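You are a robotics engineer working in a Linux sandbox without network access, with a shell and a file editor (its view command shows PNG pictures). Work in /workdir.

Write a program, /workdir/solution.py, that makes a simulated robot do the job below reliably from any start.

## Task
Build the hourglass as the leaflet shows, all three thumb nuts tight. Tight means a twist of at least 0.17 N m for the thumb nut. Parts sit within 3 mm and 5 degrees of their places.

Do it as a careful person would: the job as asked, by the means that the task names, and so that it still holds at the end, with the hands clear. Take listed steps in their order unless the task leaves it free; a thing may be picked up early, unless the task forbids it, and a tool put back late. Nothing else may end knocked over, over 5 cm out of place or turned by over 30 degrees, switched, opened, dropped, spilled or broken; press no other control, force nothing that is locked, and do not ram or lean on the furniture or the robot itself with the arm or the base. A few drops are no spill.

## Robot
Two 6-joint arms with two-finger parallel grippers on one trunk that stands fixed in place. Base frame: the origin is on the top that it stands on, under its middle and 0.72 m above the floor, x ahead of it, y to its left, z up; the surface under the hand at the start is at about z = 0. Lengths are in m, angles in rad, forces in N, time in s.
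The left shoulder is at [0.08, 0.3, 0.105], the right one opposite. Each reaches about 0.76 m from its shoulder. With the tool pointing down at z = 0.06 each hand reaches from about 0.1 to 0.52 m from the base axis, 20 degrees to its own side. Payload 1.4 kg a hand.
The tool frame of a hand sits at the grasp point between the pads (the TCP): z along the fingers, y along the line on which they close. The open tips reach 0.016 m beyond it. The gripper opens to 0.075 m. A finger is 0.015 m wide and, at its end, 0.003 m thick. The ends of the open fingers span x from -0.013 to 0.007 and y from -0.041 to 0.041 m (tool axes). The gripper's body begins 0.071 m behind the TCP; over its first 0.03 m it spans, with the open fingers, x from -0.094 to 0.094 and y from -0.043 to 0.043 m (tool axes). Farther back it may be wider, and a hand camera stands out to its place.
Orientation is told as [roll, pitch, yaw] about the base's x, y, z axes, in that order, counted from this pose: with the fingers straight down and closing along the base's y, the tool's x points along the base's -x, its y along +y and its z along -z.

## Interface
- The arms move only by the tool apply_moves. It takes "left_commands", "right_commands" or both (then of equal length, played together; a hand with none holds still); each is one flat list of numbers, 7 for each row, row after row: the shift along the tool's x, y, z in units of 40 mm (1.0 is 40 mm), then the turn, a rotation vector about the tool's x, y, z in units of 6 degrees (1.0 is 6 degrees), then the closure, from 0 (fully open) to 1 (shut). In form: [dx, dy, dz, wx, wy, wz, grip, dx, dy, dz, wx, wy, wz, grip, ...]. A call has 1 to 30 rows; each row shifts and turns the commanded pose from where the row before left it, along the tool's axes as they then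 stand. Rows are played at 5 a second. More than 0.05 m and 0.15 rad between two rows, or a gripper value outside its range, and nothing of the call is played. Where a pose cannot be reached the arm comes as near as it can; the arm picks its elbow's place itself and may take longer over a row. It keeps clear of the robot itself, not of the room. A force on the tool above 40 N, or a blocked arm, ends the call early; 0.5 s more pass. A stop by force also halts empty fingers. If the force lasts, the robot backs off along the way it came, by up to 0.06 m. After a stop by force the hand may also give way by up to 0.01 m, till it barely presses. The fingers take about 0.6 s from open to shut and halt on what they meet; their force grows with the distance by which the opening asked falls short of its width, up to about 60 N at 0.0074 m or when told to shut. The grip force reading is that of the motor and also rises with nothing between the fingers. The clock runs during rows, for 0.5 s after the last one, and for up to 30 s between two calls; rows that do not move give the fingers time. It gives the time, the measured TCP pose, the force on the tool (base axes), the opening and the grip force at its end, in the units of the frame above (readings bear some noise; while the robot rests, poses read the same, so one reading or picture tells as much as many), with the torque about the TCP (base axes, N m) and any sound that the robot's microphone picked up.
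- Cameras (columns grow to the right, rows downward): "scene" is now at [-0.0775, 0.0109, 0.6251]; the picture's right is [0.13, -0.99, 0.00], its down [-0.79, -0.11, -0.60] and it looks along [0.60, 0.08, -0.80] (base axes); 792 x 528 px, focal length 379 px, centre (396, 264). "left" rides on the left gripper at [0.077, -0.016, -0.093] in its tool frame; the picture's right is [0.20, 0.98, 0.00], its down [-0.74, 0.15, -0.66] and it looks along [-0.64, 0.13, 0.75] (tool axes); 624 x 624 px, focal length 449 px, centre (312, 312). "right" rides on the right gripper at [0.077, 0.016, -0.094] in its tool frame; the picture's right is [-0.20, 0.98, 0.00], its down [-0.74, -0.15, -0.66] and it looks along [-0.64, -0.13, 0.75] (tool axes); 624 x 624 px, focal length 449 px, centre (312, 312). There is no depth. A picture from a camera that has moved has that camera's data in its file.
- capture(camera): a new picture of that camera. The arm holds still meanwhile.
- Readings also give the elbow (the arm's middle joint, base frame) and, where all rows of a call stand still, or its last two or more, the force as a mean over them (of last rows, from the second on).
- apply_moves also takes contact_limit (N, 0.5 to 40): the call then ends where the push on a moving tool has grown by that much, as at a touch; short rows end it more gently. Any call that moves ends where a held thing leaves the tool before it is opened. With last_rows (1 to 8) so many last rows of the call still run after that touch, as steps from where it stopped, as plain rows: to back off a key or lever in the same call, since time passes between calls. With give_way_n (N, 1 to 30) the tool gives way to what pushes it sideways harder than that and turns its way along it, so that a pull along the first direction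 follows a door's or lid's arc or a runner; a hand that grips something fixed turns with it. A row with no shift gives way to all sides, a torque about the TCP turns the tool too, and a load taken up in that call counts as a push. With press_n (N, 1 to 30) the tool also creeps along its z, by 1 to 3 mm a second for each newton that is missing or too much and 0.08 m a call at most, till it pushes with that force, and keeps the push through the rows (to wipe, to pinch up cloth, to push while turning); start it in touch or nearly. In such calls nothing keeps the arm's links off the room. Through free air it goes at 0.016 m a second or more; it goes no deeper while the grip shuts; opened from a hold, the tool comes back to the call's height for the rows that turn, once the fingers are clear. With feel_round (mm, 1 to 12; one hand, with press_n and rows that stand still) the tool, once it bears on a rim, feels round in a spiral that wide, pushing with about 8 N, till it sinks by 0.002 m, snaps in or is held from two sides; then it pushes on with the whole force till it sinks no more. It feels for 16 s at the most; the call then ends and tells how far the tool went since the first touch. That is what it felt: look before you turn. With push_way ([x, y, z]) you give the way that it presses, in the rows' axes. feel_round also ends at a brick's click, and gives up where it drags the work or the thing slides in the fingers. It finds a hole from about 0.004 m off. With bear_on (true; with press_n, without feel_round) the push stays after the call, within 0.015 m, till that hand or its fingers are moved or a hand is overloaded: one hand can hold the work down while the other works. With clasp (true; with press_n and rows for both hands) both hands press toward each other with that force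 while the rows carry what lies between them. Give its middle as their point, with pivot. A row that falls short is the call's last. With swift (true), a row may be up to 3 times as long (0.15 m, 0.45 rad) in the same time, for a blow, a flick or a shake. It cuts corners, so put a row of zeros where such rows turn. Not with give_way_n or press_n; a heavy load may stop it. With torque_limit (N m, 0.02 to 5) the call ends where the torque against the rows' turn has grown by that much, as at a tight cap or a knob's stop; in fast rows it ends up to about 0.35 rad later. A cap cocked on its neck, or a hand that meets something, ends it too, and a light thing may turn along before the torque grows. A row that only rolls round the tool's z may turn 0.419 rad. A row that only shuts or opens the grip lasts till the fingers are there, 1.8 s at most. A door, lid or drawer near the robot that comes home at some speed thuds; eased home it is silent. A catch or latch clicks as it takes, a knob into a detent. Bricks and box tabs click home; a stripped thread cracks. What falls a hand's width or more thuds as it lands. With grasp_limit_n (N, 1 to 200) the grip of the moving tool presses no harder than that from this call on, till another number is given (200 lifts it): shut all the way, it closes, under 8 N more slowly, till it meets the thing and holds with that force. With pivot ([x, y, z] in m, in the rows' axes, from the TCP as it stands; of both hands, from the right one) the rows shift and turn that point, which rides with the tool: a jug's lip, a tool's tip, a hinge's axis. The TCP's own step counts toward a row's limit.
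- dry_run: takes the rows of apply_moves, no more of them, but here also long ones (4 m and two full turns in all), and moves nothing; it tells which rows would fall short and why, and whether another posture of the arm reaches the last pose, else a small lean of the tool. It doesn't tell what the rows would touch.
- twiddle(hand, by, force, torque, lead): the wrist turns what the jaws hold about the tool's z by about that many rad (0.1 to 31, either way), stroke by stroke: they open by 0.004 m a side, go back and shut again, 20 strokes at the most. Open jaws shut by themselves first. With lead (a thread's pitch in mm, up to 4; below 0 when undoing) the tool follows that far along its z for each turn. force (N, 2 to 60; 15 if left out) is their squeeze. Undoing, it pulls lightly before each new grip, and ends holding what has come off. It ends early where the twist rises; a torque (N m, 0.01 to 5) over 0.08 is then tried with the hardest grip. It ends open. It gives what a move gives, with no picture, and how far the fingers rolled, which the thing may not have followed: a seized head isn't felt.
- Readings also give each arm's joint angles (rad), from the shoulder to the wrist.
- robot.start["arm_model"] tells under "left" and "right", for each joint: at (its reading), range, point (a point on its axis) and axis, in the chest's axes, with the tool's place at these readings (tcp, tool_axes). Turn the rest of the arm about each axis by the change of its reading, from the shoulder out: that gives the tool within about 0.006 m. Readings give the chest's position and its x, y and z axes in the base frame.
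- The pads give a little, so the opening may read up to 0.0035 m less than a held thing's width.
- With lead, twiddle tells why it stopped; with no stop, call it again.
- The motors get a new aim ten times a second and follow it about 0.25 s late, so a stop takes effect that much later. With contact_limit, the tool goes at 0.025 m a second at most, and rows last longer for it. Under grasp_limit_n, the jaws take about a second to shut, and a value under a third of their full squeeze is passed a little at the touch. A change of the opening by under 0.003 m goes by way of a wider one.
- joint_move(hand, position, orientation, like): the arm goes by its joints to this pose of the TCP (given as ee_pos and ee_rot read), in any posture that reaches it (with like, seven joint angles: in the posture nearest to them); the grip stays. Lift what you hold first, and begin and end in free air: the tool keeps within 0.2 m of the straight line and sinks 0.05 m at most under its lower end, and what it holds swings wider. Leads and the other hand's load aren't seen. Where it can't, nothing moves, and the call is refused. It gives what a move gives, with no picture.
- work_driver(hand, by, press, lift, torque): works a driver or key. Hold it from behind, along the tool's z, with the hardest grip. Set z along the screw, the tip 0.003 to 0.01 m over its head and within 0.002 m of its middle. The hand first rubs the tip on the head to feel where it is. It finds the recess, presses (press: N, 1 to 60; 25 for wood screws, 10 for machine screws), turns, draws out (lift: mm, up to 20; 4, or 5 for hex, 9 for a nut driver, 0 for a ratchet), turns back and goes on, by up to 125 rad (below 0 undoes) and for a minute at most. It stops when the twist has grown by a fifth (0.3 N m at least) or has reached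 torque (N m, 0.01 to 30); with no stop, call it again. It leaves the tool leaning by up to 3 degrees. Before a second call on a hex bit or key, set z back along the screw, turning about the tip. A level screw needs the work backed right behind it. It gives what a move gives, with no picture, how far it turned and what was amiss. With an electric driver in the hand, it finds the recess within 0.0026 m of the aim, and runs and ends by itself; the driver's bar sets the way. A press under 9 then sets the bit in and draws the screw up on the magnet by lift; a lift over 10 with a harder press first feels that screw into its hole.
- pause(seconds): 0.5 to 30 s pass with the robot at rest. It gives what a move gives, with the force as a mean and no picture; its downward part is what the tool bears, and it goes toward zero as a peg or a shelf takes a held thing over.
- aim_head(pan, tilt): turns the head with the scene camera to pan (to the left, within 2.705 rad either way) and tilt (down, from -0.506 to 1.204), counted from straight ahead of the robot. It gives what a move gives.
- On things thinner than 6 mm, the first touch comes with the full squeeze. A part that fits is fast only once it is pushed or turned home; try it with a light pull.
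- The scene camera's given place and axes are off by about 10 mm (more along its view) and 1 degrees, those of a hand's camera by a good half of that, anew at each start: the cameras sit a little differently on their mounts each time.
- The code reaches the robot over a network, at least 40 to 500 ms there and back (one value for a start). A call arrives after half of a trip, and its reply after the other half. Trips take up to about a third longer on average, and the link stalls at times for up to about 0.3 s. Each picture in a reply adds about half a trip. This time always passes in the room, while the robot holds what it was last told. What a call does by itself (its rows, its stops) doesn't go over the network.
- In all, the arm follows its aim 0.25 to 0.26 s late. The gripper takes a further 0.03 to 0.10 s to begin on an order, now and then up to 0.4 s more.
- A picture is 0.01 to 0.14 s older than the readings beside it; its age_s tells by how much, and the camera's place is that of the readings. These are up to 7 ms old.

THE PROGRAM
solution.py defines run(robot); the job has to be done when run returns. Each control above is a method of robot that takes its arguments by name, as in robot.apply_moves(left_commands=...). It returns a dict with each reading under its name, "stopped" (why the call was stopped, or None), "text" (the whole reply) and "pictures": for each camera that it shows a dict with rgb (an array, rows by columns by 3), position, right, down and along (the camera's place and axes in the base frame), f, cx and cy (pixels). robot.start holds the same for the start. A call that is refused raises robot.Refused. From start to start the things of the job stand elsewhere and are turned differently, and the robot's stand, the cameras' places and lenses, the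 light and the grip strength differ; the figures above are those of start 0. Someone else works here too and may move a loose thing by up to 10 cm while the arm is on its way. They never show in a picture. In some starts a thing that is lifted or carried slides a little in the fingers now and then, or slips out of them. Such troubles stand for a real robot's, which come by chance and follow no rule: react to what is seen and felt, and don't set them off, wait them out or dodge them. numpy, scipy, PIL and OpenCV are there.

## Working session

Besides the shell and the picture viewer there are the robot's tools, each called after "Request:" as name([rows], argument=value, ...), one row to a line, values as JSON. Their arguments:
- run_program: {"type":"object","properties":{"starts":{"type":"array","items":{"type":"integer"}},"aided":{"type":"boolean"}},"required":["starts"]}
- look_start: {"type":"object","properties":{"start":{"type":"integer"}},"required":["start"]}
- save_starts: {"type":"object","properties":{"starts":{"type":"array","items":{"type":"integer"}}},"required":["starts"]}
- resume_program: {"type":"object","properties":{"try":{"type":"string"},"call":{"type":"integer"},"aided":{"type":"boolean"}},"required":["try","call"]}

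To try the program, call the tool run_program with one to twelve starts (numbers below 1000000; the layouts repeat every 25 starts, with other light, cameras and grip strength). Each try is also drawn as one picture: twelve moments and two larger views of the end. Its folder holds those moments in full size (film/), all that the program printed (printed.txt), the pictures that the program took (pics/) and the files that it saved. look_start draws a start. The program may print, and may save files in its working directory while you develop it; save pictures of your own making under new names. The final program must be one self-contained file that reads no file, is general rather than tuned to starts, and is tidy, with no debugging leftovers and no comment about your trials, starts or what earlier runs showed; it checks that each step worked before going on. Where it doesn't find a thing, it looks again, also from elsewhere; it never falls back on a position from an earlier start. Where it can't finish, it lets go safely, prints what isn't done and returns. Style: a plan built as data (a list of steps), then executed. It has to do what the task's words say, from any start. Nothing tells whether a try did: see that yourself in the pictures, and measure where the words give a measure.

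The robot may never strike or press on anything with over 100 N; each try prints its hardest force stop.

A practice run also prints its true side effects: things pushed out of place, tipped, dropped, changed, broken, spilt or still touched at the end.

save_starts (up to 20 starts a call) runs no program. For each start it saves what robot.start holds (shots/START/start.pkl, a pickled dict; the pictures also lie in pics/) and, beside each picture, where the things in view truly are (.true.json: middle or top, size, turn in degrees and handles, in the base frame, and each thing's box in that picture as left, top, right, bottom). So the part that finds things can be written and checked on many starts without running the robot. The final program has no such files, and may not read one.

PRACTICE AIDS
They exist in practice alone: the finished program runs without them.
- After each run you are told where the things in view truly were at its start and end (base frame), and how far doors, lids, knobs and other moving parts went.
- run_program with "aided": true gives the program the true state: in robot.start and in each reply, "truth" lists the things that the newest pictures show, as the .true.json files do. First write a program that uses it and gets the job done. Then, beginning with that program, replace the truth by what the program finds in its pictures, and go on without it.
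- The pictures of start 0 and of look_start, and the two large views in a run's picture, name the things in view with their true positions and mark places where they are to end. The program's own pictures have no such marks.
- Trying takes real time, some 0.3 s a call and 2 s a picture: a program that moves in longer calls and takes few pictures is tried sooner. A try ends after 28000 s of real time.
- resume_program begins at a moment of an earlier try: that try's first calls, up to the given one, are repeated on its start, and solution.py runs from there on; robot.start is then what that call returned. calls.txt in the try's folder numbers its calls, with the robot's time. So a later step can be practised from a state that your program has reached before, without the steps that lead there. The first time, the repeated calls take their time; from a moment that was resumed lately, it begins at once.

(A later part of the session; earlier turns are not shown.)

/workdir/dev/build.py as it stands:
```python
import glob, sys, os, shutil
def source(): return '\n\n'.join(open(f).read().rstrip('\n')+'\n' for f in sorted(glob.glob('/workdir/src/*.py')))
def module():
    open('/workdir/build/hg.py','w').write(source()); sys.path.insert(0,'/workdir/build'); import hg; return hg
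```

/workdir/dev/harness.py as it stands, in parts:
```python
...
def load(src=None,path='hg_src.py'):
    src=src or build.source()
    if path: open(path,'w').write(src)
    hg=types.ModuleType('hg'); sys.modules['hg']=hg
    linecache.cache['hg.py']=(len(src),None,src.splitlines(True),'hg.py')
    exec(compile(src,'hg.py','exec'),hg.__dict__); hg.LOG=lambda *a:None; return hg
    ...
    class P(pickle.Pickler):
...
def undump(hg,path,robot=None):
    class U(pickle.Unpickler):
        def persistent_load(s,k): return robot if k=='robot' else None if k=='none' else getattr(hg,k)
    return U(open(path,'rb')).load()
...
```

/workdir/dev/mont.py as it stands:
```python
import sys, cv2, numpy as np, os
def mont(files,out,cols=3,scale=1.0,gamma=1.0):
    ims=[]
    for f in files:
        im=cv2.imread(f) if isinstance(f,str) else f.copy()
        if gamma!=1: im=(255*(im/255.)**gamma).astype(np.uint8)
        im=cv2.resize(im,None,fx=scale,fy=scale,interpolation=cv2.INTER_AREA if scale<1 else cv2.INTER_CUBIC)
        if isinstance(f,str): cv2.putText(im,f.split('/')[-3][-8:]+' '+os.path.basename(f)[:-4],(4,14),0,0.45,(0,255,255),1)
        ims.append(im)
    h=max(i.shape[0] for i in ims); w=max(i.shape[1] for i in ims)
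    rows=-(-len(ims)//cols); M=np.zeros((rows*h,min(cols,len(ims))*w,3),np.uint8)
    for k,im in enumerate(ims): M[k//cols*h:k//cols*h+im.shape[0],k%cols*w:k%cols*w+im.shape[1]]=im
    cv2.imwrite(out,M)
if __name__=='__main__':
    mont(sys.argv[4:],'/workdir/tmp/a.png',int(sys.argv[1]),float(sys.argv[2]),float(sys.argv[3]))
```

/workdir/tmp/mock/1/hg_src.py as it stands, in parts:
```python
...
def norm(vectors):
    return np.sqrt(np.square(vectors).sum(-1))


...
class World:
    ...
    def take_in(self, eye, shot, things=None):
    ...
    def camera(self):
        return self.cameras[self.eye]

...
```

Request:
run_program(starts=[1,9,3], aided=true)

```text
start 1: the program ran to its end; ended at 392 s after 163 calls; force stops 0; side effects: none; picture: runs/010_start1/film.png
truly, at the start (base frame, m): marble foot middle [0.412, 0.139, 0.092], turned 120.0 degrees; glass bulb middle [0.538, 0.43, 0.076], turned 76.0 degrees; cork ring middle [0.443, 0.397, 0.006], turned 58.0 degrees; cork ring middle [0.214, 0.429, 0.006], turned 154.0 degrees; marble top middle [0.195, -0.092, 0.006], turned -69.0 degrees; brass collar middle [0.216, 0.261, 0.013], turned 86.0 degrees; walnut column middle [0.574, 0.337, 0.067], turned -138.0 degrees; brass collar middle [0.335, 0.322, 0.013], turned 37.0 degrees; walnut column middle [0.529, 0.297, 0.067], turned -138.0 degrees; brass collar middle [0.36, -0.044, 0.013], turned -47.0 degrees; walnut column middle [0.485, 0.257, 0.067], turned -138.0 degrees; thumb nut middle [0.293, 0.364, 0.009], turned -102.0 degrees; thumb nut middle [0.278, 0.17, 0.009], turned 81.0 degrees; thumb nut middle [0.085, 0.151, 0.009], turned 111.0 degrees; leaflet middle [0.54, -0.042, 0.133], turned -135.0 degrees
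truly, at the end (base frame, m): marble foot middle [0.412, 0.139, 0.092], turned 120.0 degrees; glass bulb middle [0.538, 0.43, 0.076], turned 76.0 degrees; cork ring middle [0.412, 0.14, 0.019], turned 157.0 degrees; cork ring middle [0.214, 0.429, 0.006], turned 154.0 degrees; marble top middle [0.195, -0.092, 0.006], turned -69.0 degrees; brass collar middle [0.216, 0.261, 0.013], turned 86.0 degrees; walnut column middle [0.574, 0.337, 0.067], turned -138.0 degrees; brass collar middle [0.335, 0.322, 0.013], turned 37.0 degrees; walnut column middle [0.529, 0.297, 0.067], turned -138.0 degrees; brass collar middle [0.36, -0.044, 0.013], turned -47.0 degrees; walnut column middle [0.485, 0.257, 0.067], turned -138.0 degrees; thumb nut middle [0.293, 0.364, 0.009], turned -102.0 degrees; thumb nut middle [0.278, 0.17, 0.009], turned 81.0 degrees; thumb nut middle [0.085, 0.151, 0.009], turned 111.0 degrees; leaflet middle [0.54, -0.042, 0.133], turned -135.0 degrees
Stopped: the glass bulb was not where it had been seen. Not done: stand the bulb in the ring; put the other cork ring on the bulb; put a collar on rod 1; put a 
step 3 calls 163 t 392 cpu 76 retries 6

start 9: the program ran to its end; ended at 309 s after 140 calls; force stops 0; side effects: none; picture: runs/010_start9/film.png
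truly, at the start (base frame, m): marble foot middle [0.422, 0.226, 0.092], turned 144.0 degrees; glass bulb middle [0.634, 0.259, 0.084], turned 55.0 degrees; cork ring middle [0.459, 0.47, 0.006], turned 51.0 degrees; cork ring middle [0.496, 0.056, 0.006], turned -128.0 degrees; marble top middle [0.356, -0.023, 0.006], turned -147.0 degrees; brass collar middle [0.295, 0.326, 0.013], turned -59.0 degrees; walnut column middle [0.635, 0.425, 0.067], turned -124.0 degrees; brass collar middle [0.227, -0.06, 0.013], turned -100.0 degrees; walnut column middle [0.602, 0.375, 0.067], turned -124.0 degrees; brass collar middle [0.47, 0.104, 0.013], turned 23.0 degrees; walnut column middle [0.568, 0.325, 0.067], turned -124.0 degrees; thumb nut middle [0.201, 0.024, 0.009], turned 150.0 degrees; thumb nut middle [0.436, 0.371, 0.009], turned 16.0 degrees; thumb nut middle [0.208, 0.287, 0.009], turned -162.0 degrees; leaflet middle [0.639, -0.026, 0.133], turned -135.0 degrees
truly, at the end (base frame, m): marble foot middle [0.422, 0.226, 0.092], turned 144.0 degrees; glass bulb middle [0.634, 0.259, 0.084], turned 55.0 degrees; cork ring middle [0.423, 0.227, 0.019], turned 167.0 degrees; cork ring middle [0.496, 0.056, 0.006], turned -128.0 degrees; marble top middle [0.356, -0.023, 0.006], turned -147.0 degrees; brass collar middle [0.295, 0.326, 0.013], turned -59.0 degrees; walnut column middle [0.635, 0.425, 0.067], turned -124.0 degrees; brass collar middle [0.227, -0.06, 0.013], turned -100.0 degrees; walnut column middle [0.602, 0.375, 0.067], turned -124.0 degrees; brass collar middle [0.47, 0.104, 0.013], turned 23.0 degrees; walnut column middle [0.568, 0.325, 0.067], turned -124.0 degrees; thumb nut middle [0.201, 0.024, 0.009], turned 150.0 degrees;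 thumb nut middle [0.436, 0.371, 0.009], turned 16.0 degrees; thumb nut middle [0.208, 0.287, 0.009], turned -162.0 degrees
Stopped: the glass bulb was not where it had been seen. Not done: stand the bulb in the ring; put the other cork ring on the bulb; put a collar on rod 1; put a 
step 3 calls 140 t 309 cpu 57 retries 6

start 3: the program ran to its end; ended at 456 s after 198 calls; force stops 0; side effects: none; picture: runs/010_start3/film.png
truly, at the start (base frame, m): marble foot middle [0.396, 0.142, 0.092], turned -129.0 degrees; glass bulb middle [0.475, 0.387, 0.076], turned 29.0 degrees; cork ring middle [0.391, 0.322, 0.006], turned -102.0 degrees; marble top middle [0.18, -0.062, 0.006], turned -145.0 degrees; brass collar middle [0.279, 0.006, 0.013], turned -124.0 degrees; walnut column middle [0.59, 0.307, 0.067], turned -137.0 degrees; brass collar middle [0.161, 0.104, 0.013], turned -153.0 degrees; walnut column middle [0.546, 0.266, 0.067], turned -137.0 degrees; brass collar middle [0.357, -0.038, 0.013], turned -46.0 degrees; walnut column middle [0.502, 0.225, 0.067], turned -137.0 degrees; thumb nut middle [0.288, 0.215, 0.009], turned 49.0 degrees; thumb nut middle [0.239, 0.039, 0.009], turned 64.0 degrees; thumb nut middle [0.086, 0.031, 0.009], turned -148.0 degrees; parts board middle [0.573, 0.237, 0.012], turned -137.0 degrees; leaflet middle [0.573, -0.068, 0.133], turned -135.0 degrees; faux plant middle [0.704, 0.456, 0.105], turned -135.0 degrees
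truly, at the end (base frame, m): marble foot middle [0.396, 0.142, 0.092], turned -129.0 degrees; glass bulb middle [0.475, 0.387, 0.076], turned 29.0 degrees; cork ring middle [0.568, 0.449, 0.006], turned -150.0 degrees; cork ring middle [0.397, 0.142, 0.019], turned -1.0 degrees; marble top middle [0.18, -0.062, 0.006], turned -145.0 degrees; brass collar middle [0.279, 0.006, 0.013], turned -124.0 degrees; walnut column middle [0.59, 0.307, 0.067], turned -137.0 degrees; brass collar middle [0.161, 0.104, 0.013], turned -153.0 degrees; walnut column middle [0.546, 0.266, 0.067], turned -137.0 degrees; brass collar middle [0.357, -0.038, 0.013], turned -46.0 degrees; walnut column middle [0.502, 0.225, 0.067], turned -137.0 degrees; thumb nut middle [0.288, 0.215, 0.009], turned 49.0 degrees; thumb nut middle [0.239, 0.039, 0.009], turned 64.0 degrees; thumb nut middle [0.086, 0.031, 0.009], turned -148.0 degrees
Stopped: the glass bulb was not where it had been seen. Not done: stand the bulb in the ring; put the other cork ring on the bulb; put a collar on rod 1; put a 
step 3 calls 198 t 456 cpu 79 retries 6
```

```bash
cd /workdir; awk '/step 3/{n++} n<2' runs/010_start1/trace.txt | cut -c1-210
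```

```text
   0    0.0 === step 0 lift the hands clear
   0    0.0 lift_hands None
   0    0.0  lift_hands 
   0    0.0   look scene cpu 0.1
   0    0.0   discover foot cpu 1.0 [405. 141.  92.](-7,2,-0)
   0    0.0   discover top cpu 0.8 [192. -90.   6.](-3,2,-0)
   0    0.0   discover leaflet cpu 2.8 [469.  30. 132.](-2,4,-0)
   2   13.2 === step 1 find the parts
   2   13.2 survey None
   2   13.2  survey 
   2   13.2   sweep_head [foot,top,leaflet,column,board,bulb] [0.7,-0.7]
   4   14.7    look scene cpu 0.3 foot(-1,2,0) top(-1,2,-0) leaf(-1,3,0)
   4   14.7    discover column cpu 0.7 [484. 257.  66.](-1,0,-1) [481. 256.  68.](-4,-1,1) [573. 338.  66.](-1,1,-1)
   4   14.7    discover board cpu 0.9 [558. 269.   4.]
   4   14.7    discover bulb cpu 0.9 [539. 432.  73.](1,2,-3)
   6   20.3    look scene cpu 0.3 foot(1,0,0) top(0,0,-0) leaf(2,2,0) boar
   7   25.0   travel [ 1.43 -0.15  1.3   1.45  0.    0.  ] -> None calls 1 cpu 0.1
   8   27.2   travel [ 0.   -0.15  1.3   1.45  0.    0.  ] -> None calls 1 cpu 0.3
   8   27.2   sweep_head [foot,top,leaflet,column,board,bulb] [-0.55,0.1,0.7]
  10   28.7    look scene cpu 0.7 foot(1,1,0) top(0,0,-0) leaf(3,2,0) boar colu(2,0,-1) colu(1,0,-0) colu(1,1,-1)
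  10   28.7    discover ring cpu 0.8 [444. 397.   6.](1,0,-0)
  10   28.7    discover collar cpu 0.7 [217. 262.  13.](1,1,-0) [336. 322.  13.](1,0,-0) [360. -44.  13.](0,0,-0)
  10   28.7    discover nut cpu 0.9 [ 87. 152.   9.](2,1,0) [294. 365.   9.](1,1,0) [273. 167.   9.](-5,-3,0)
  12   34.1    look scene cpu 0.8 foot(1,1,0) top(1,1,-0) leaf(4,2,-0) boar bulb(2,2,-1) colu(2,1,-1) coll(1,1,-0) nut(2,2,0) colu(1,1,-0) coll(1,1,-0) nut(1,1,0) colu(2,2,-1) coll(1,1,-0) nut(-5,-2,-0) ring(1,
  14   38.0    look scene cpu 0.9 foot(1,1,0) top(1,1,-0) leaf(4,1,-0) boar bulb(2,2,-1) colu(2,1,-1) coll(1,1,-0) nut(2,1,0) colu(1,1,-0) coll(1,1,-0) nut(1,1,0) colu(2,2,-1) coll(1,1,-0) nut(-5,-2,-0) ring(1,
  14   38.0   view left [0.413 0.14  0.092] 0.3 foot []
  15   44.9    travel [ 0.425 -0.2    2.085  1.087  1.039 -1.069] 0.075 -> None calls 1 cpu 0.1
  16   44.9    look left cpu 0.6 foot(2,1,-0) leaf(4,1,0) boar(4,2,-0) coll(1,1,-0) nut(1,1,-0) ring(2,2,-0)
  16   44.9   view left [0.414 0.14  0.092] 0.3 foot [[0.272 0.254 0.326]]
  17   52.0    travel [-0.757 -0.152  1.573  1.294 -0.372 -1.723] None -> None calls 1 cpu 0.2
  18   52.0    look left cpu 0.6 foot(2,1,-0) boar(4,2,-0) bulb(1,1,2) colu(2,1,0) coll(2,1,-1) nut(1,2,0) colu(2,2,1) nut(1,1,0) ring(2,1,-0)
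  18   52.0   view left [0.414 0.14  0.092] 0.3 foot [[0.272 0.254 0.326],[0.234 0.02  0.296]]
  19   61.1    travel [ 0.016 -0.106  1.566  1.387  0.482  1.688] None -> None calls 1 cpu 0.2
  20   61.1    look left cpu 0.6 foot(2,2,-0) top(1,1,0) leaf(4,2,0) colu(2,1,0) colu(2,1,0) coll(2,1,-0) nut(1,1,0)
  20   61.1   view left [0.217 0.263 0.013] 0.3 collar
  21   66.4    travel [ 0.015 -0.59   1.921  1.44   0.102  1.304] None -> None calls 1 cpu 0.2
  22   66.4    look left cpu 0.9 foot(2,2,-0) leaf(4,2,0) boar(3,2,-0) colu(2,1,1) coll(1,1,-0) colu(2,1,1) coll(2,1,-0) colu(2,2,1) coll(1,1,-0) nut(1,1,0) ring(2,2,-0)
  22   66.4   view left [0.087 0.153 0.009] 0.3 nut
  23   74.4    travel [-0.827 -0.822  2.021  1.437  0.248 -0.979] None -> None calls 1 cpu 0.1
  24   74.4    look left cpu 0.5 foot(2,2,-0) top(1,1,0) leaf(4,3,0) boar colu(1,2,1) coll(1,2,-0) nut(1,2,0) colu(1,2,1) nut(1,3,0) coll(1,2,-1) nut(1,2,0)
  24   74.4 === step 2 lay a cork ring in the foot's recess
  24   74.4 slide_in ring
  24   74.4  choose_pick World [ring] ring -> <2.7 left [444. 400.   6.] tilt -30> calls 0 cpu 0.8
  24   74.4  choose_pick World [ring] ring -> <7.8 left [444. 400.   6.] tilt 20> calls 0 cpu 0.8
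  24   74.4  choose_pick World [ring] ring -> <4.7 left [444. 400.   6.] tilt -30> calls 0 cpu 0.7
  24   74.4  choose_pick World [ring] ring -> <2.7 left [444. 400.   6.] tilt -30> calls 0 cpu 0.7
  24   74.4  take left ring Grip <1.4 >
  25   81.0    open_to 0.058 -> None calls 1 cpu 0.0
  26   87.3   travel [ 0.577  0.477  1.59   1.104  0.523 -1.51 ] 0.058 -> None calls 2 cpu 0.2
  27   87.3   look left cpu 0.2 coll(1,2,-1) nut(0,3,0) ring(0,3,-0)
  28   90.2   glide P[440.9 404.1  39.3] 0.022 -> None calls 1 cpu 0.0
  28   90.2   settle P[440.9 404.1  37.8] [0.441 0.404 0.038] arr(6, 6) -> True calls 0 cpu 0.0
  29   90.2   look left cpu 0.2 nut(0,3,0) ring(0,3,0)
  30   92.8   glide P[440.7 404.1  21.4] 0.007 -> None calls 1 cpu 0.0
  31   94.1   settle P[440.7 404.1  19.9] [0.441 0.404 0.02 ] arr(6, 6) -> True calls 1 cpu 0.0
  32   94.1   look left cpu 0.1 ring(0,3,0)
  32   94.1   settle P[440.7 404.1  19.9] [0.441 0.404 0.02 ] arr(6, 6) -> True calls 0 cpu 0.0
  33   98.0   shut 8 -> None calls 1 cpu 0.0 gap 39.3
  34  100.3   glide P[440.3 404.2  58.3] 0.011 -> None calls 1 cpu 0.0
  35  100.3   look left cpu 0.4 coll(1,2,-1) nut(0,3,0) ring(1,3,1)
  35  100.3  bring left ring
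  37  115.4   travel [-0.902  0.737  1.24   1.292 -0.529  1.338] -> None calls 2 cpu 0.7
  38  115.4   look left cpu 0.3 foot(1,3,-0) coll(1,2,-1) ring(1,2,1 t0/2)
  39  119.9   glide arr(4, 4, 4) 0.011 -> None calls 1 cpu 0.0
  39  119.9  release left ring
  40  121.2   open_to 0.052 -> None calls 1 cpu 0.0
  41  124.9   withdraw  -> None calls 1 cpu 0.1
  41  124.9  locate left ring
  42  124.9   look left cpu 0.5 foot(1,3,-0) coll(1,2,-0) ring(2,2,0)
  42  124.9  push ring [0.413 0.142 0.013]
  42  124.9   withdraw  -> None calls 0 cpu 0.0
  43  130.6    open_to 0 -> None calls 1 cpu 0.0
  44  135.5   travel [-0.884  0.687  1.304  1.05  -0.55   0.367] 0 -> None calls 2 cpu 0.3
  45  135.5   look left cpu 0.3 coll(1,2,-0) ring(2,2,-0)
  46  138.8   glide P[401.7  52.2  36.8] 0.007 -> None calls 1 cpu 0.0
  47  140.0   settle P[401.7  52.2  35.8] [0.402 0.052 0.036] arr(6, 6) -> True calls 1 cpu 0.0
  48  144.6   glide P[403.   73.2  35.8] 0.0035 -> None calls 1 cpu 0.1
  49  146.0   glide P[402.9  68.8  35.9] 0.007 -> None calls 1 cpu 0.0
  49  146.0  locate left ring
  50  146.0   look left cpu 0.4 foot(1,3,-0) coll(1,2,-0) ring(2,3,-0)
  50  146.0  push ring [0.413 0.142 0.013]
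  51  148.7   glide P[402.3  67.9  36.8] 0.007 -> None calls 1 cpu 0.0
  52  150.0   settle P[402.3  67.9  35.8] [0.402 0.068 0.036] arr(6, 6) -> True calls 1 cpu 0.0
  53  154.3   glide P[403.7  88.9  35.8] 0.0035 -> None calls 1 cpu 0.0
  54  155.8   glide P[402.3  83.6  36.7] 0.007 -> None calls 1 cpu 0.0
  54  155.8  locate left ring
  55  155.8   look left cpu 0.4 foot(1,3,-0) coll(1,2,-0) ring(3,3,-1)
  55  155.8  push ring [0.413 0.142 0.013]
  56  158.8   glide P[406.6  80.8  36.8] 0.007 -> None calls 1 cpu 0.0
  58  161.3   settle P[406.6  80.8  35.8] [0.407 0.081 0.036] arr(6, 6) -> True calls 2 cpu 0.0
  59  165.2   glide P[406.6 101.1  35.8] 0.0035 -> None calls 1 cpu 0.0
  60  166.7   glide P[406.6  96.3  36.3] 0.007 -> None calls 1 cpu 0.0
  60  166.7  locate left ring
  61  166.7   look left cpu 0.5 foot(1,3,-0) ring(1,3,-0)
  61  166.7  push ring [0.413 0.142 0.013]
  62  169.5   glide P[406.5  93.   36.8] 0.007 -> None calls 1 cpu 0.0
  69  178.5   settle P[406.5  93.   35.8] [0.406 0.093 0.036] arr(6, 6) -> False calls 7 cpu 0.0
  70  182.8   glide P[406.5 112.2  35.8] 0.0035 -> None calls 1 cpu 0.0
  71  184.3   glide P[405.6 107.   36.2] 0.007 -> None calls 1 cpu 0.0
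  71  184.3  locate left ring
  72  184.3   look left cpu 0.4 foot(1,3,-0) ring(1,2,-1 t10/11)
  72  184.3  push ring [0.413 0.142 0.013]
  73  189.4   withdraw  -> None calls 1 cpu 0.0
  74  192.5   travel [-0.739  0.689  1.267  1.157 -0.558 -0.12 ] 0 -> None calls 1 cpu 0.2
  75  192.5   look left cpu 0.4 foot(1,4,-0) leaf(3,4,0) ring(1,3,-1 t10/11)
  76  196.0   glide P[411.7 102.2  36.8] 0.007 -> None calls 1 cpu 0.0
  77  197.2   settle P[411.7 102.2  35.8] [0.412 0.102 0.036] arr(6, 6) -> True calls 1 cpu 0.0
  78  199.3   glide P[411.6 111.4  35.8] 0.0035 -> None calls 1 cpu 0.0
  79  200.8   glide P[413.  106.9  36.5] 0.007 -> None calls 1 cpu 0.0
  79  200.8  locate left ring
  80  200.8   look left cpu 0.5 foot(1,4,-0) ring(0,2,-1 t8/9)
  80  200.8  push ring [0.413 0.143 0.013]
  81  203.9   glide P[403.9 105.3  36.8] 0.007 -> None calls 1 cpu 0.0
  81  203.9   settle P[403.9 105.3  35.8] [0.404 0.105 0.036] arr(6, 6) -> True calls 0 cpu 0.0
  82  206.0   glide P[406.  112.3  35.8] 0.0035 -> None calls 1 cpu 0.0
  83  207.5   glide P[405.1 108.2  35.7] 0.007 -> None calls 1 cpu 0.0
  83  207.5  locate left ring
  84  207.5   look left cpu 0.4 foot(1,3,-0) ring(1,3,-1 t8/9)
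  84  207.5  push ring [0.413 0.143 0.013]
  85  210.4   glide P[408.8 104.7  36.8] 0.007 -> None calls 1 cpu 0.0
  89  215.5   settle P[408.8 104.7  35.8] [0.409 0.105 0.036] arr(6, 6) -> True calls 4 cpu 0.0
  90  218.0   glide P[409.5 111.5  35.8] 0.0035 -> None calls 1 cpu 0.0
  91  219.5   glide P[409.  106.8  36.1] 0.007 -> None calls 1 cpu 0.0
  91  219.5  locate left ring
  92  219.5   look left cpu 0.4 foot(1,3,-0) ring(1,2,-1 t8/9)
  92  219.5  push ring [0.413 0.142 0.013]
  93  222.5   glide P[408.6 104.6  36.8] 0.007 -> None calls 1 cpu 0.0
  95  225.1   settle P[408.6 104.6  35.8] [0.409 0.105 0.036] arr(6, 6) -> True calls 2 cpu 0.0
  96  227.4   glide P[409.3 111.5  35.8] 0.0035 -> None calls 1 cpu 0.0
  97  228.9   glide P[408.3 106.8  35.3] 0.007 -> None calls 1 cpu 0.0
  97  228.9  locate left ring
  98  228.9   look left cpu 0.4 foot(1,3,-0) ring(1,2,-1 t8/9)
  98  228.9 PRINT   the cork ring doesn't drop into the recess; trying again
  98  228.9 recover 
  99  233.7  withdraw  -> None calls 1 cpu 0.1
  99  233.7 === step 2 lay a cork ring in the foot's recess
  99  233.7 slide_in ring
  99  233.7  push ring [0.413 0.142 0.013]
 100  235.7   withdraw  -> None calls 1 cpu 0.0
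 101  238.6   travel [-0.783  0.661  1.345  1.134 -0.559  0.178] 0 -> None calls 1 cpu 0.2
 102  238.6   look left cpu 0.5 foot(1,3,-0) boar(2,4,-0) ring(1,2,-1 t8/9)
 103  242.1   glide P[403.1 104.2  36.8] 0.007 -> None calls 1 cpu 0.0
 103  242.1   settle P[403.1 104.2  35.8] [0.403 0.104 0.036] arr(6, 6) -> True calls 0 cpu 0.0
 104  244.2   glide P[404.8 111.2  35.8] 0.0035 -> None calls 1 cpu 0.0
 105  245.7   glide P[403.8 107.8  35.9] 0.007 -> None calls 1 cpu 0.0
 105  245.7  locate left ring
 106  245.7   look left cpu 0.4 foot(-1,1,-0) ring(-1,1,-0)
 106  245.7 === step 3 stand the bulb in the ring
 106  245.7 choose_pick World [bulb] bulb -> <0.6 left [537. 433.  78.] tilt 35> calls 0 cpu 0.3
 106  245.7 take left bulb Grip <0.2 >
 107  250.8   withdraw  -> None calls 1 cpu 0.1
 108  252.2   open_to 0.046 -> None calls 1 cpu 0.0
 109  258.2  travel [ 0.261  0.584  0.742  1.205 -0.05  -0.072] 0.046 -> None calls 3 cpu 0.4
 110  258.2  look left cpu 0.1 bulb(-1,3,2)
 111  261.8  glide P[531.9 431.6 180.5] 0.022 -> None calls 1 cpu 0.0
 113  264.4  settle P[531.9 431.6 179. ] [0.532 0.432 0.179] arr(6, 6) -> True calls 2 cpu 0.0
 114  264.4  look left cpu 0.2 !bulb(-1,3,2)
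 114  264.4  forget bulb -> None calls 0 cpu 0.0
 114  264.4  discover bulb True [0.537 0.433 0.078] cpu 2.0
 115  269.1  withdraw  -> None calls 1 cpu 0.0
 115  269.1  search bulb [0.537 0.433 0.078]
 116  274.0   travel [ 1.43 -0.15  1.3   1.45  0.    0.  ] -> None calls 1 cpu 0.2
 116  274.0   sweep_head [bulb] [0.6791]
 118  275.4    look scene cpu 0.7 foot(-0,3,-0) top(1,2,0) leaf(4,4,0) boar colu(0,3,0) coll(-0,3,-0) nut(1,2,0) colu(1,3,0) coll(1,3,-1) nut(-0,3,0) colu(0,4,1) coll(1,2,-0) nut(0,3,0) ring(-0,2,0)
 118  275.4    discover bulb cpu 0.9 [538. 434.  76.](0,4,0)
 118  275.4 PRINT   the glass bulb was not where it had been seen; trying again
 118  275.4 recover 
```

```bash
cd /workdir; python3 dev/mont.py 3 0.85 1 runs/010_start1/ov/{0042,0072,0092,0106,0110,0114}.jpg; cat > dev/tr.py <<'E'
"""truth of things by name over calls: python3 dev/tr.py run name from to"""
import sys,pickle
def replies(run):
    f=open(f'/workdir/runs/{run}/replies.pkl','rb')
    while True:
        try: yield pickle.load(f)
        except EOFError: return
if __name__=='__main__':
    last=None
    for n,name,kw,r in replies(sys.argv[1]):
        if int(sys.argv[3])<=n<=int(sys.argv[4]):
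            s=[(t['name'][-4:],t['centre'],t['yaw'],t['tilt']) for t in r.get('truth',[]) if any(k in t['name'] for k in sys.argv[2].split(','))]
            if s!=last: print(n,name,*s)
            last=s
E
python3 dev/tr.py 010_start1 ring,foot 40 107
```

```text
40 apply_moves ('foot', [0.412, 0.139, 0.092], 120.0, 0) ('ring', [0.408, 0.085, 0.024], 167.0, 0) ('ring', [0.214, 0.429, 0.006], 154.0, 0)
48 apply_moves ('foot', [0.412, 0.139, 0.092], 120.0, 0) ('ring', [0.409, 0.1, 0.024], 162.0, 0) ('ring', [0.214, 0.429, 0.006], 154.0, 0)
53 apply_moves ('foot', [0.412, 0.139, 0.092], 120.0, 0) ('ring', [0.41, 0.113, 0.024], 157.0, 0) ('ring', [0.214, 0.429, 0.006], 154.0, 0)
59 apply_moves ('foot', [0.412, 0.139, 0.092], 120.0, 0) ('ring', [0.412, 0.125, 0.024], 160.0, 0) ('ring', [0.214, 0.429, 0.006], 154.0, 0)
70 apply_moves ('foot', [0.412, 0.139, 0.092], 120.0, 0) ('ring', [0.412, 0.136, 0.023], 158.0, 11) ('ring', [0.214, 0.429, 0.006], 154.0, 0)
71 apply_moves ('foot', [0.412, 0.139, 0.092], 120.0, 0) ('ring', [0.412, 0.137, 0.023], 157.0, 11) ('ring', [0.214, 0.429, 0.006], 154.0, 0)
78 apply_moves ('foot', [0.412, 0.139, 0.092], 120.0, 0) ('ring', [0.412, 0.139, 0.022], 159.0, 9) ('ring', [0.214, 0.429, 0.006], 154.0, 0)
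104 apply_moves ('foot', [0.412, 0.139, 0.092], 120.0, 0) ('ring', [0.412, 0.14, 0.019], 157.0, 0) ('ring', [0.214, 0.429, 0.006], 154.0, 0)
```

View /workdir/tmp/a.png

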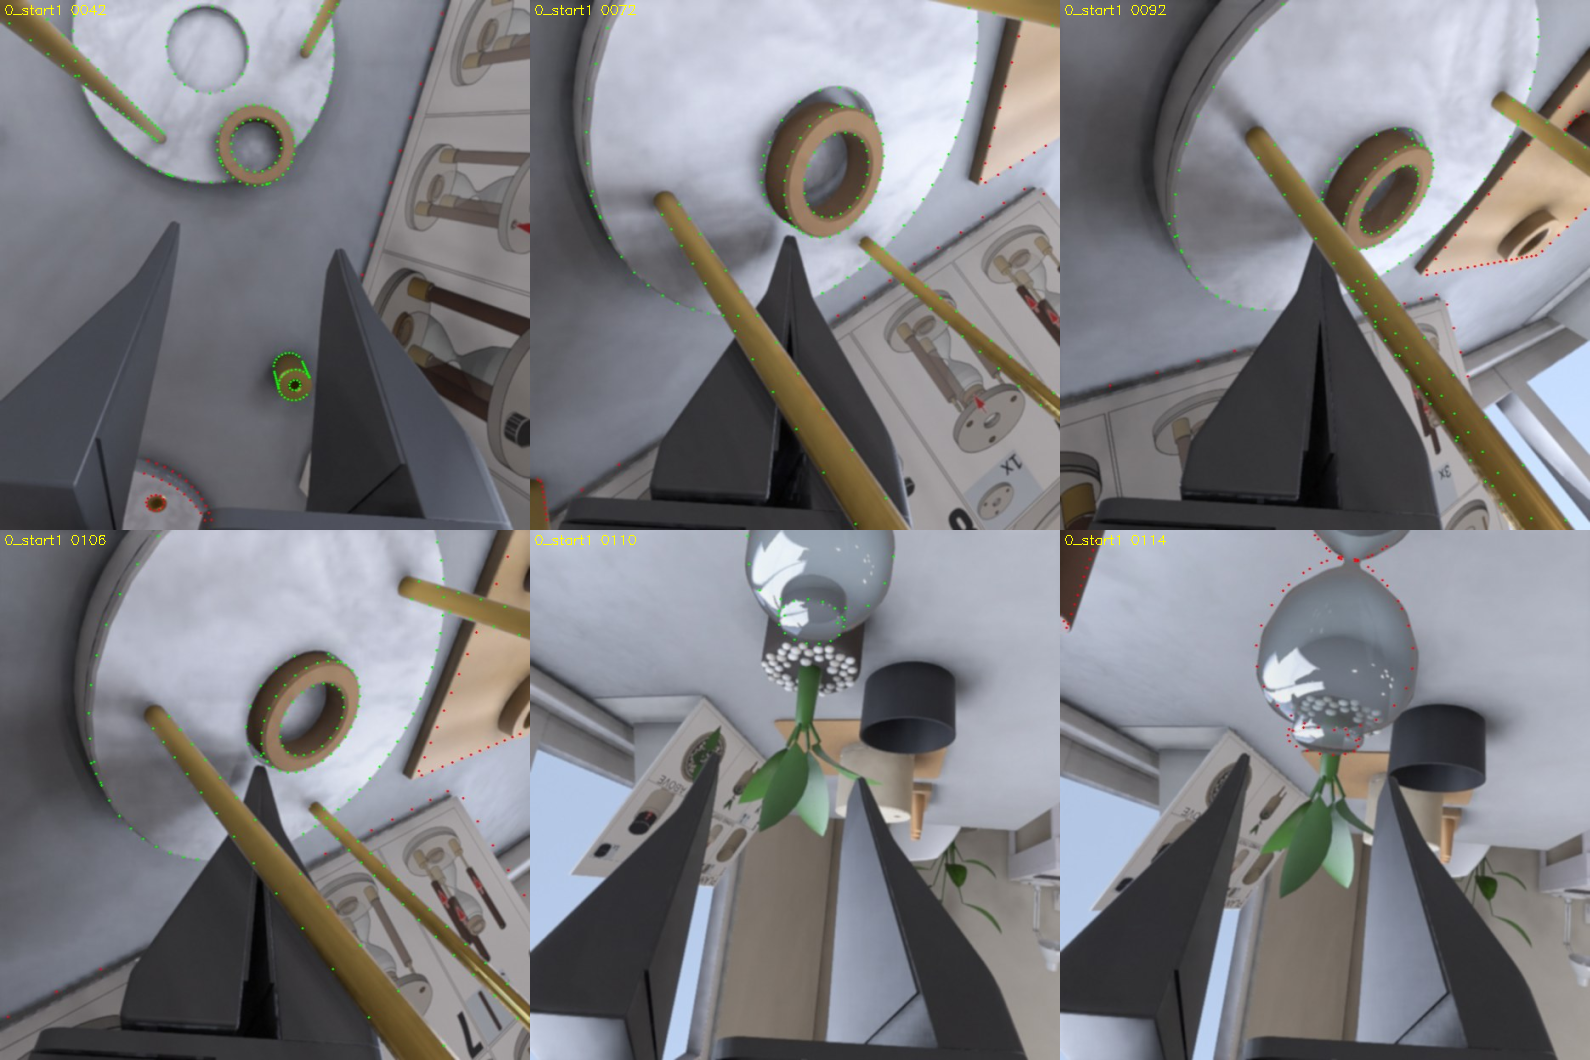

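```bash
cd /workdir; for r in 1 9 3; do grep -E "look (left|right).*bulb" runs/010_start$r/trace.txt | sed -E 's/ +/ /g' | awk '{s=""; for(i=1;i<=NF;i++) if($i~/bulb/) s=$i; printf "%s:%s ",$1,s}'; echo; done; python3 - <<'E'
import cv2,sys
sys.path.insert(0,'dev')
from mont import mont
ims=[cv2.imread(f'runs/010_start1/st/0114.png')[0:330,200:480],cv2.imread(f'runs/010_start1/st/0018.png')]
mont([ims[0]],'tmp/a.png',1,3.5,0.8)
E
```

```text
18:bulb(1,1,2) 110:bulb(-1,3,2) 114:!bulb(-1,3,2) 120:bulb(-2,3,2) 123:!bulb(-2,3,2) 129:bulb(-1,4,1) 131:!bulb(-1,4,1) 137:bulb(-1,4,1) 140:!bulb(-1,4,1) 146:bulb(-2,3,2) 149:!bulb(-2,3,2) 155:bulb(-1,3,1) 159:!bulb(-1,3,1) 
18:!bulb(-6,1,-0) 21:bulb(-6,3,-1) 54:!bulb(-7,4,-0) 65:!bulb(-7,5,-0) 71:!bulb(-7,5,-0) 81:!bulb(-7,5,-0) 88:!bulb(-7,5,-0) 115:bulb(-6,5,-0) 
16:!bulb(3,-1,2) 18:bulb(7,-6,1) 25:bulb(9,-9,2) 172:bulb(10,-15,5) 176:!bulb(10,-15,5) 188:bulb(11,-15,4) 194:!bulb(11,-15,4) 
```

View /workdir/tmp/a.png

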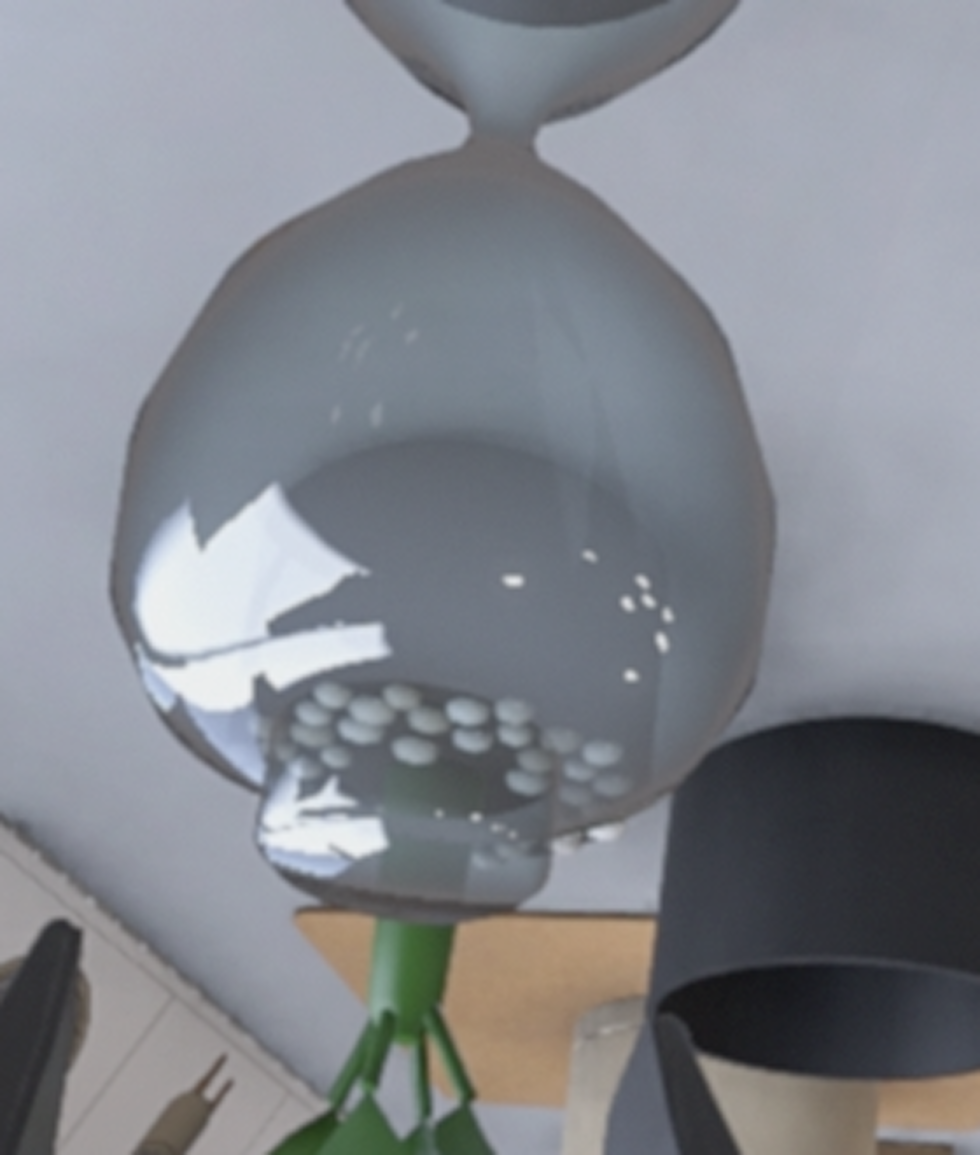

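```bash
cd /workdir; cat > dev/st.py <<'E'
import sys, glob; sys.path.insert(0,'/workdir/dev')
import harness, numpy as np, cv2
from tr import replies
hg=harness.load(path=None)
def state(run,n,take=False):
    """world before look n, with its picture taken in but nothing observed"""
    w,eye,shot,things=harness.undump(hg,f'/workdir/runs/{run}/st/{n:04d}.pkl'); shot['rgb']=cv2.imread(f'/workdir/runs/{run}/st/{n:04d}.png')[:,:,::-1].copy()
    if take: w.take_in(eye,shot,things)
    else:
        o=w.observe; w.observe=lambda t:None; w.take_in(eye,shot,things); del w.observe
    return w
def truth(run,n):
    T=[]
    for k,name,kw,r in replies(run):
        if k>n: break
        T=r.get('truth',T)
    return T
E
cat > tmp/b1.py <<'E'
import sys; sys.path.insert(0,'/workdir/dev')
from st import *; from hg import *
w=state('010_start1',114); C=w.camera.pose; P=w.picture
L=[(470,120),(463,148),(400,172),(265,238),(225,275),(138,410),(112,590),(135,660),(185,750),(260,792),(256,845),(275,878),(330,908),(440,922)]
Rr=[(538,128),(540,160),(600,195),(705,305),(728,345),(775,500),(768,600),(750,690),(670,790),(552,838),(548,875),(520,905)]
low=[(345,0),(420,75),(465,108),(545,122),(630,85),(738,0)]
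c=np.array([.537,.433,0])
for name,pts in (('L',L),('R',Rr),('low',low)):
    for x,y in pts:
        u=np.array([(x+.5)/3.5-.5+200,(y+.5)/3.5-.5]); d=C[:3,:3]@np.r_[(u-P.centre)/P.focal,1]; e=C[:3,3]-c
        t=-(e[:2]@d[:2])/(d[:2]@d[:2]); p=e+t*d; print(name,(x,y),'r %.1f z %.1f'%(np.sign(d[0]*e[1]-d[1]*e[0])*norm(p[:2])*1000,p[2]*1000))
print(C[:3,3]-c)
E
python3 tmp/b1.py;  python3 dev/mont.py 3 0.85 0.8 runs/010_start1/st/{0018,0123}.png runs/010_start9/st/{0021,0115}.png runs/010_start3/st/{0176,0018}.png
```

```text
L (470, 120) r -1.2 z 77.9
L (463, 148) r -1.5 z 81.1
L (400, 172) r -7.0 z 85.2
L (265, 238) r -18.0 z 96.6
L (225, 275) r -20.9 z 101.8
L (138, 410) r -26.0 z 117.9
L (112, 590) r -25.3 z 134.7
L (135, 660) r -22.4 z 140.0
L (185, 750) r -17.2 z 146.5
L (260, 792) r -10.6 z 148.5
L (256, 845) r -10.2 z 153.2
L (275, 878) r -8.3 z 155.7
L (330, 908) r -3.4 z 157.4
L (440, 922) r 5.7 z 157.3
R (538, 128) r 5.2 z 77.8
R (540, 160) r 5.8 z 81.4
R (600, 195) r 11.7 z 85.0
R (705, 305) r 22.2 z 97.7
R (728, 345) r 24.5 z 102.2
R (775, 500) r 29.6 z 118.4
R (768, 600) r 29.7 z 127.9
R (750, 690) r 28.9 z 136.1
R (670, 790) r 23.2 z 144.7
R (552, 838) r 14.0 z 149.1
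R (548, 875) r 14.0 z 152.4
R (520, 905) r 12.0 z 155.2
low (345, 0) r -14.6 z 68.3
low (420, 75) r -6.5 z 74.0
low (465, 108) r -1.9 z 76.6
low (545, 122) r 5.8 z 77.0
low (630, 85) r 13.3 z 72.5
low (738, 0) r 22.5 z 63.8
[-0.11  -0.054  0.202]
```

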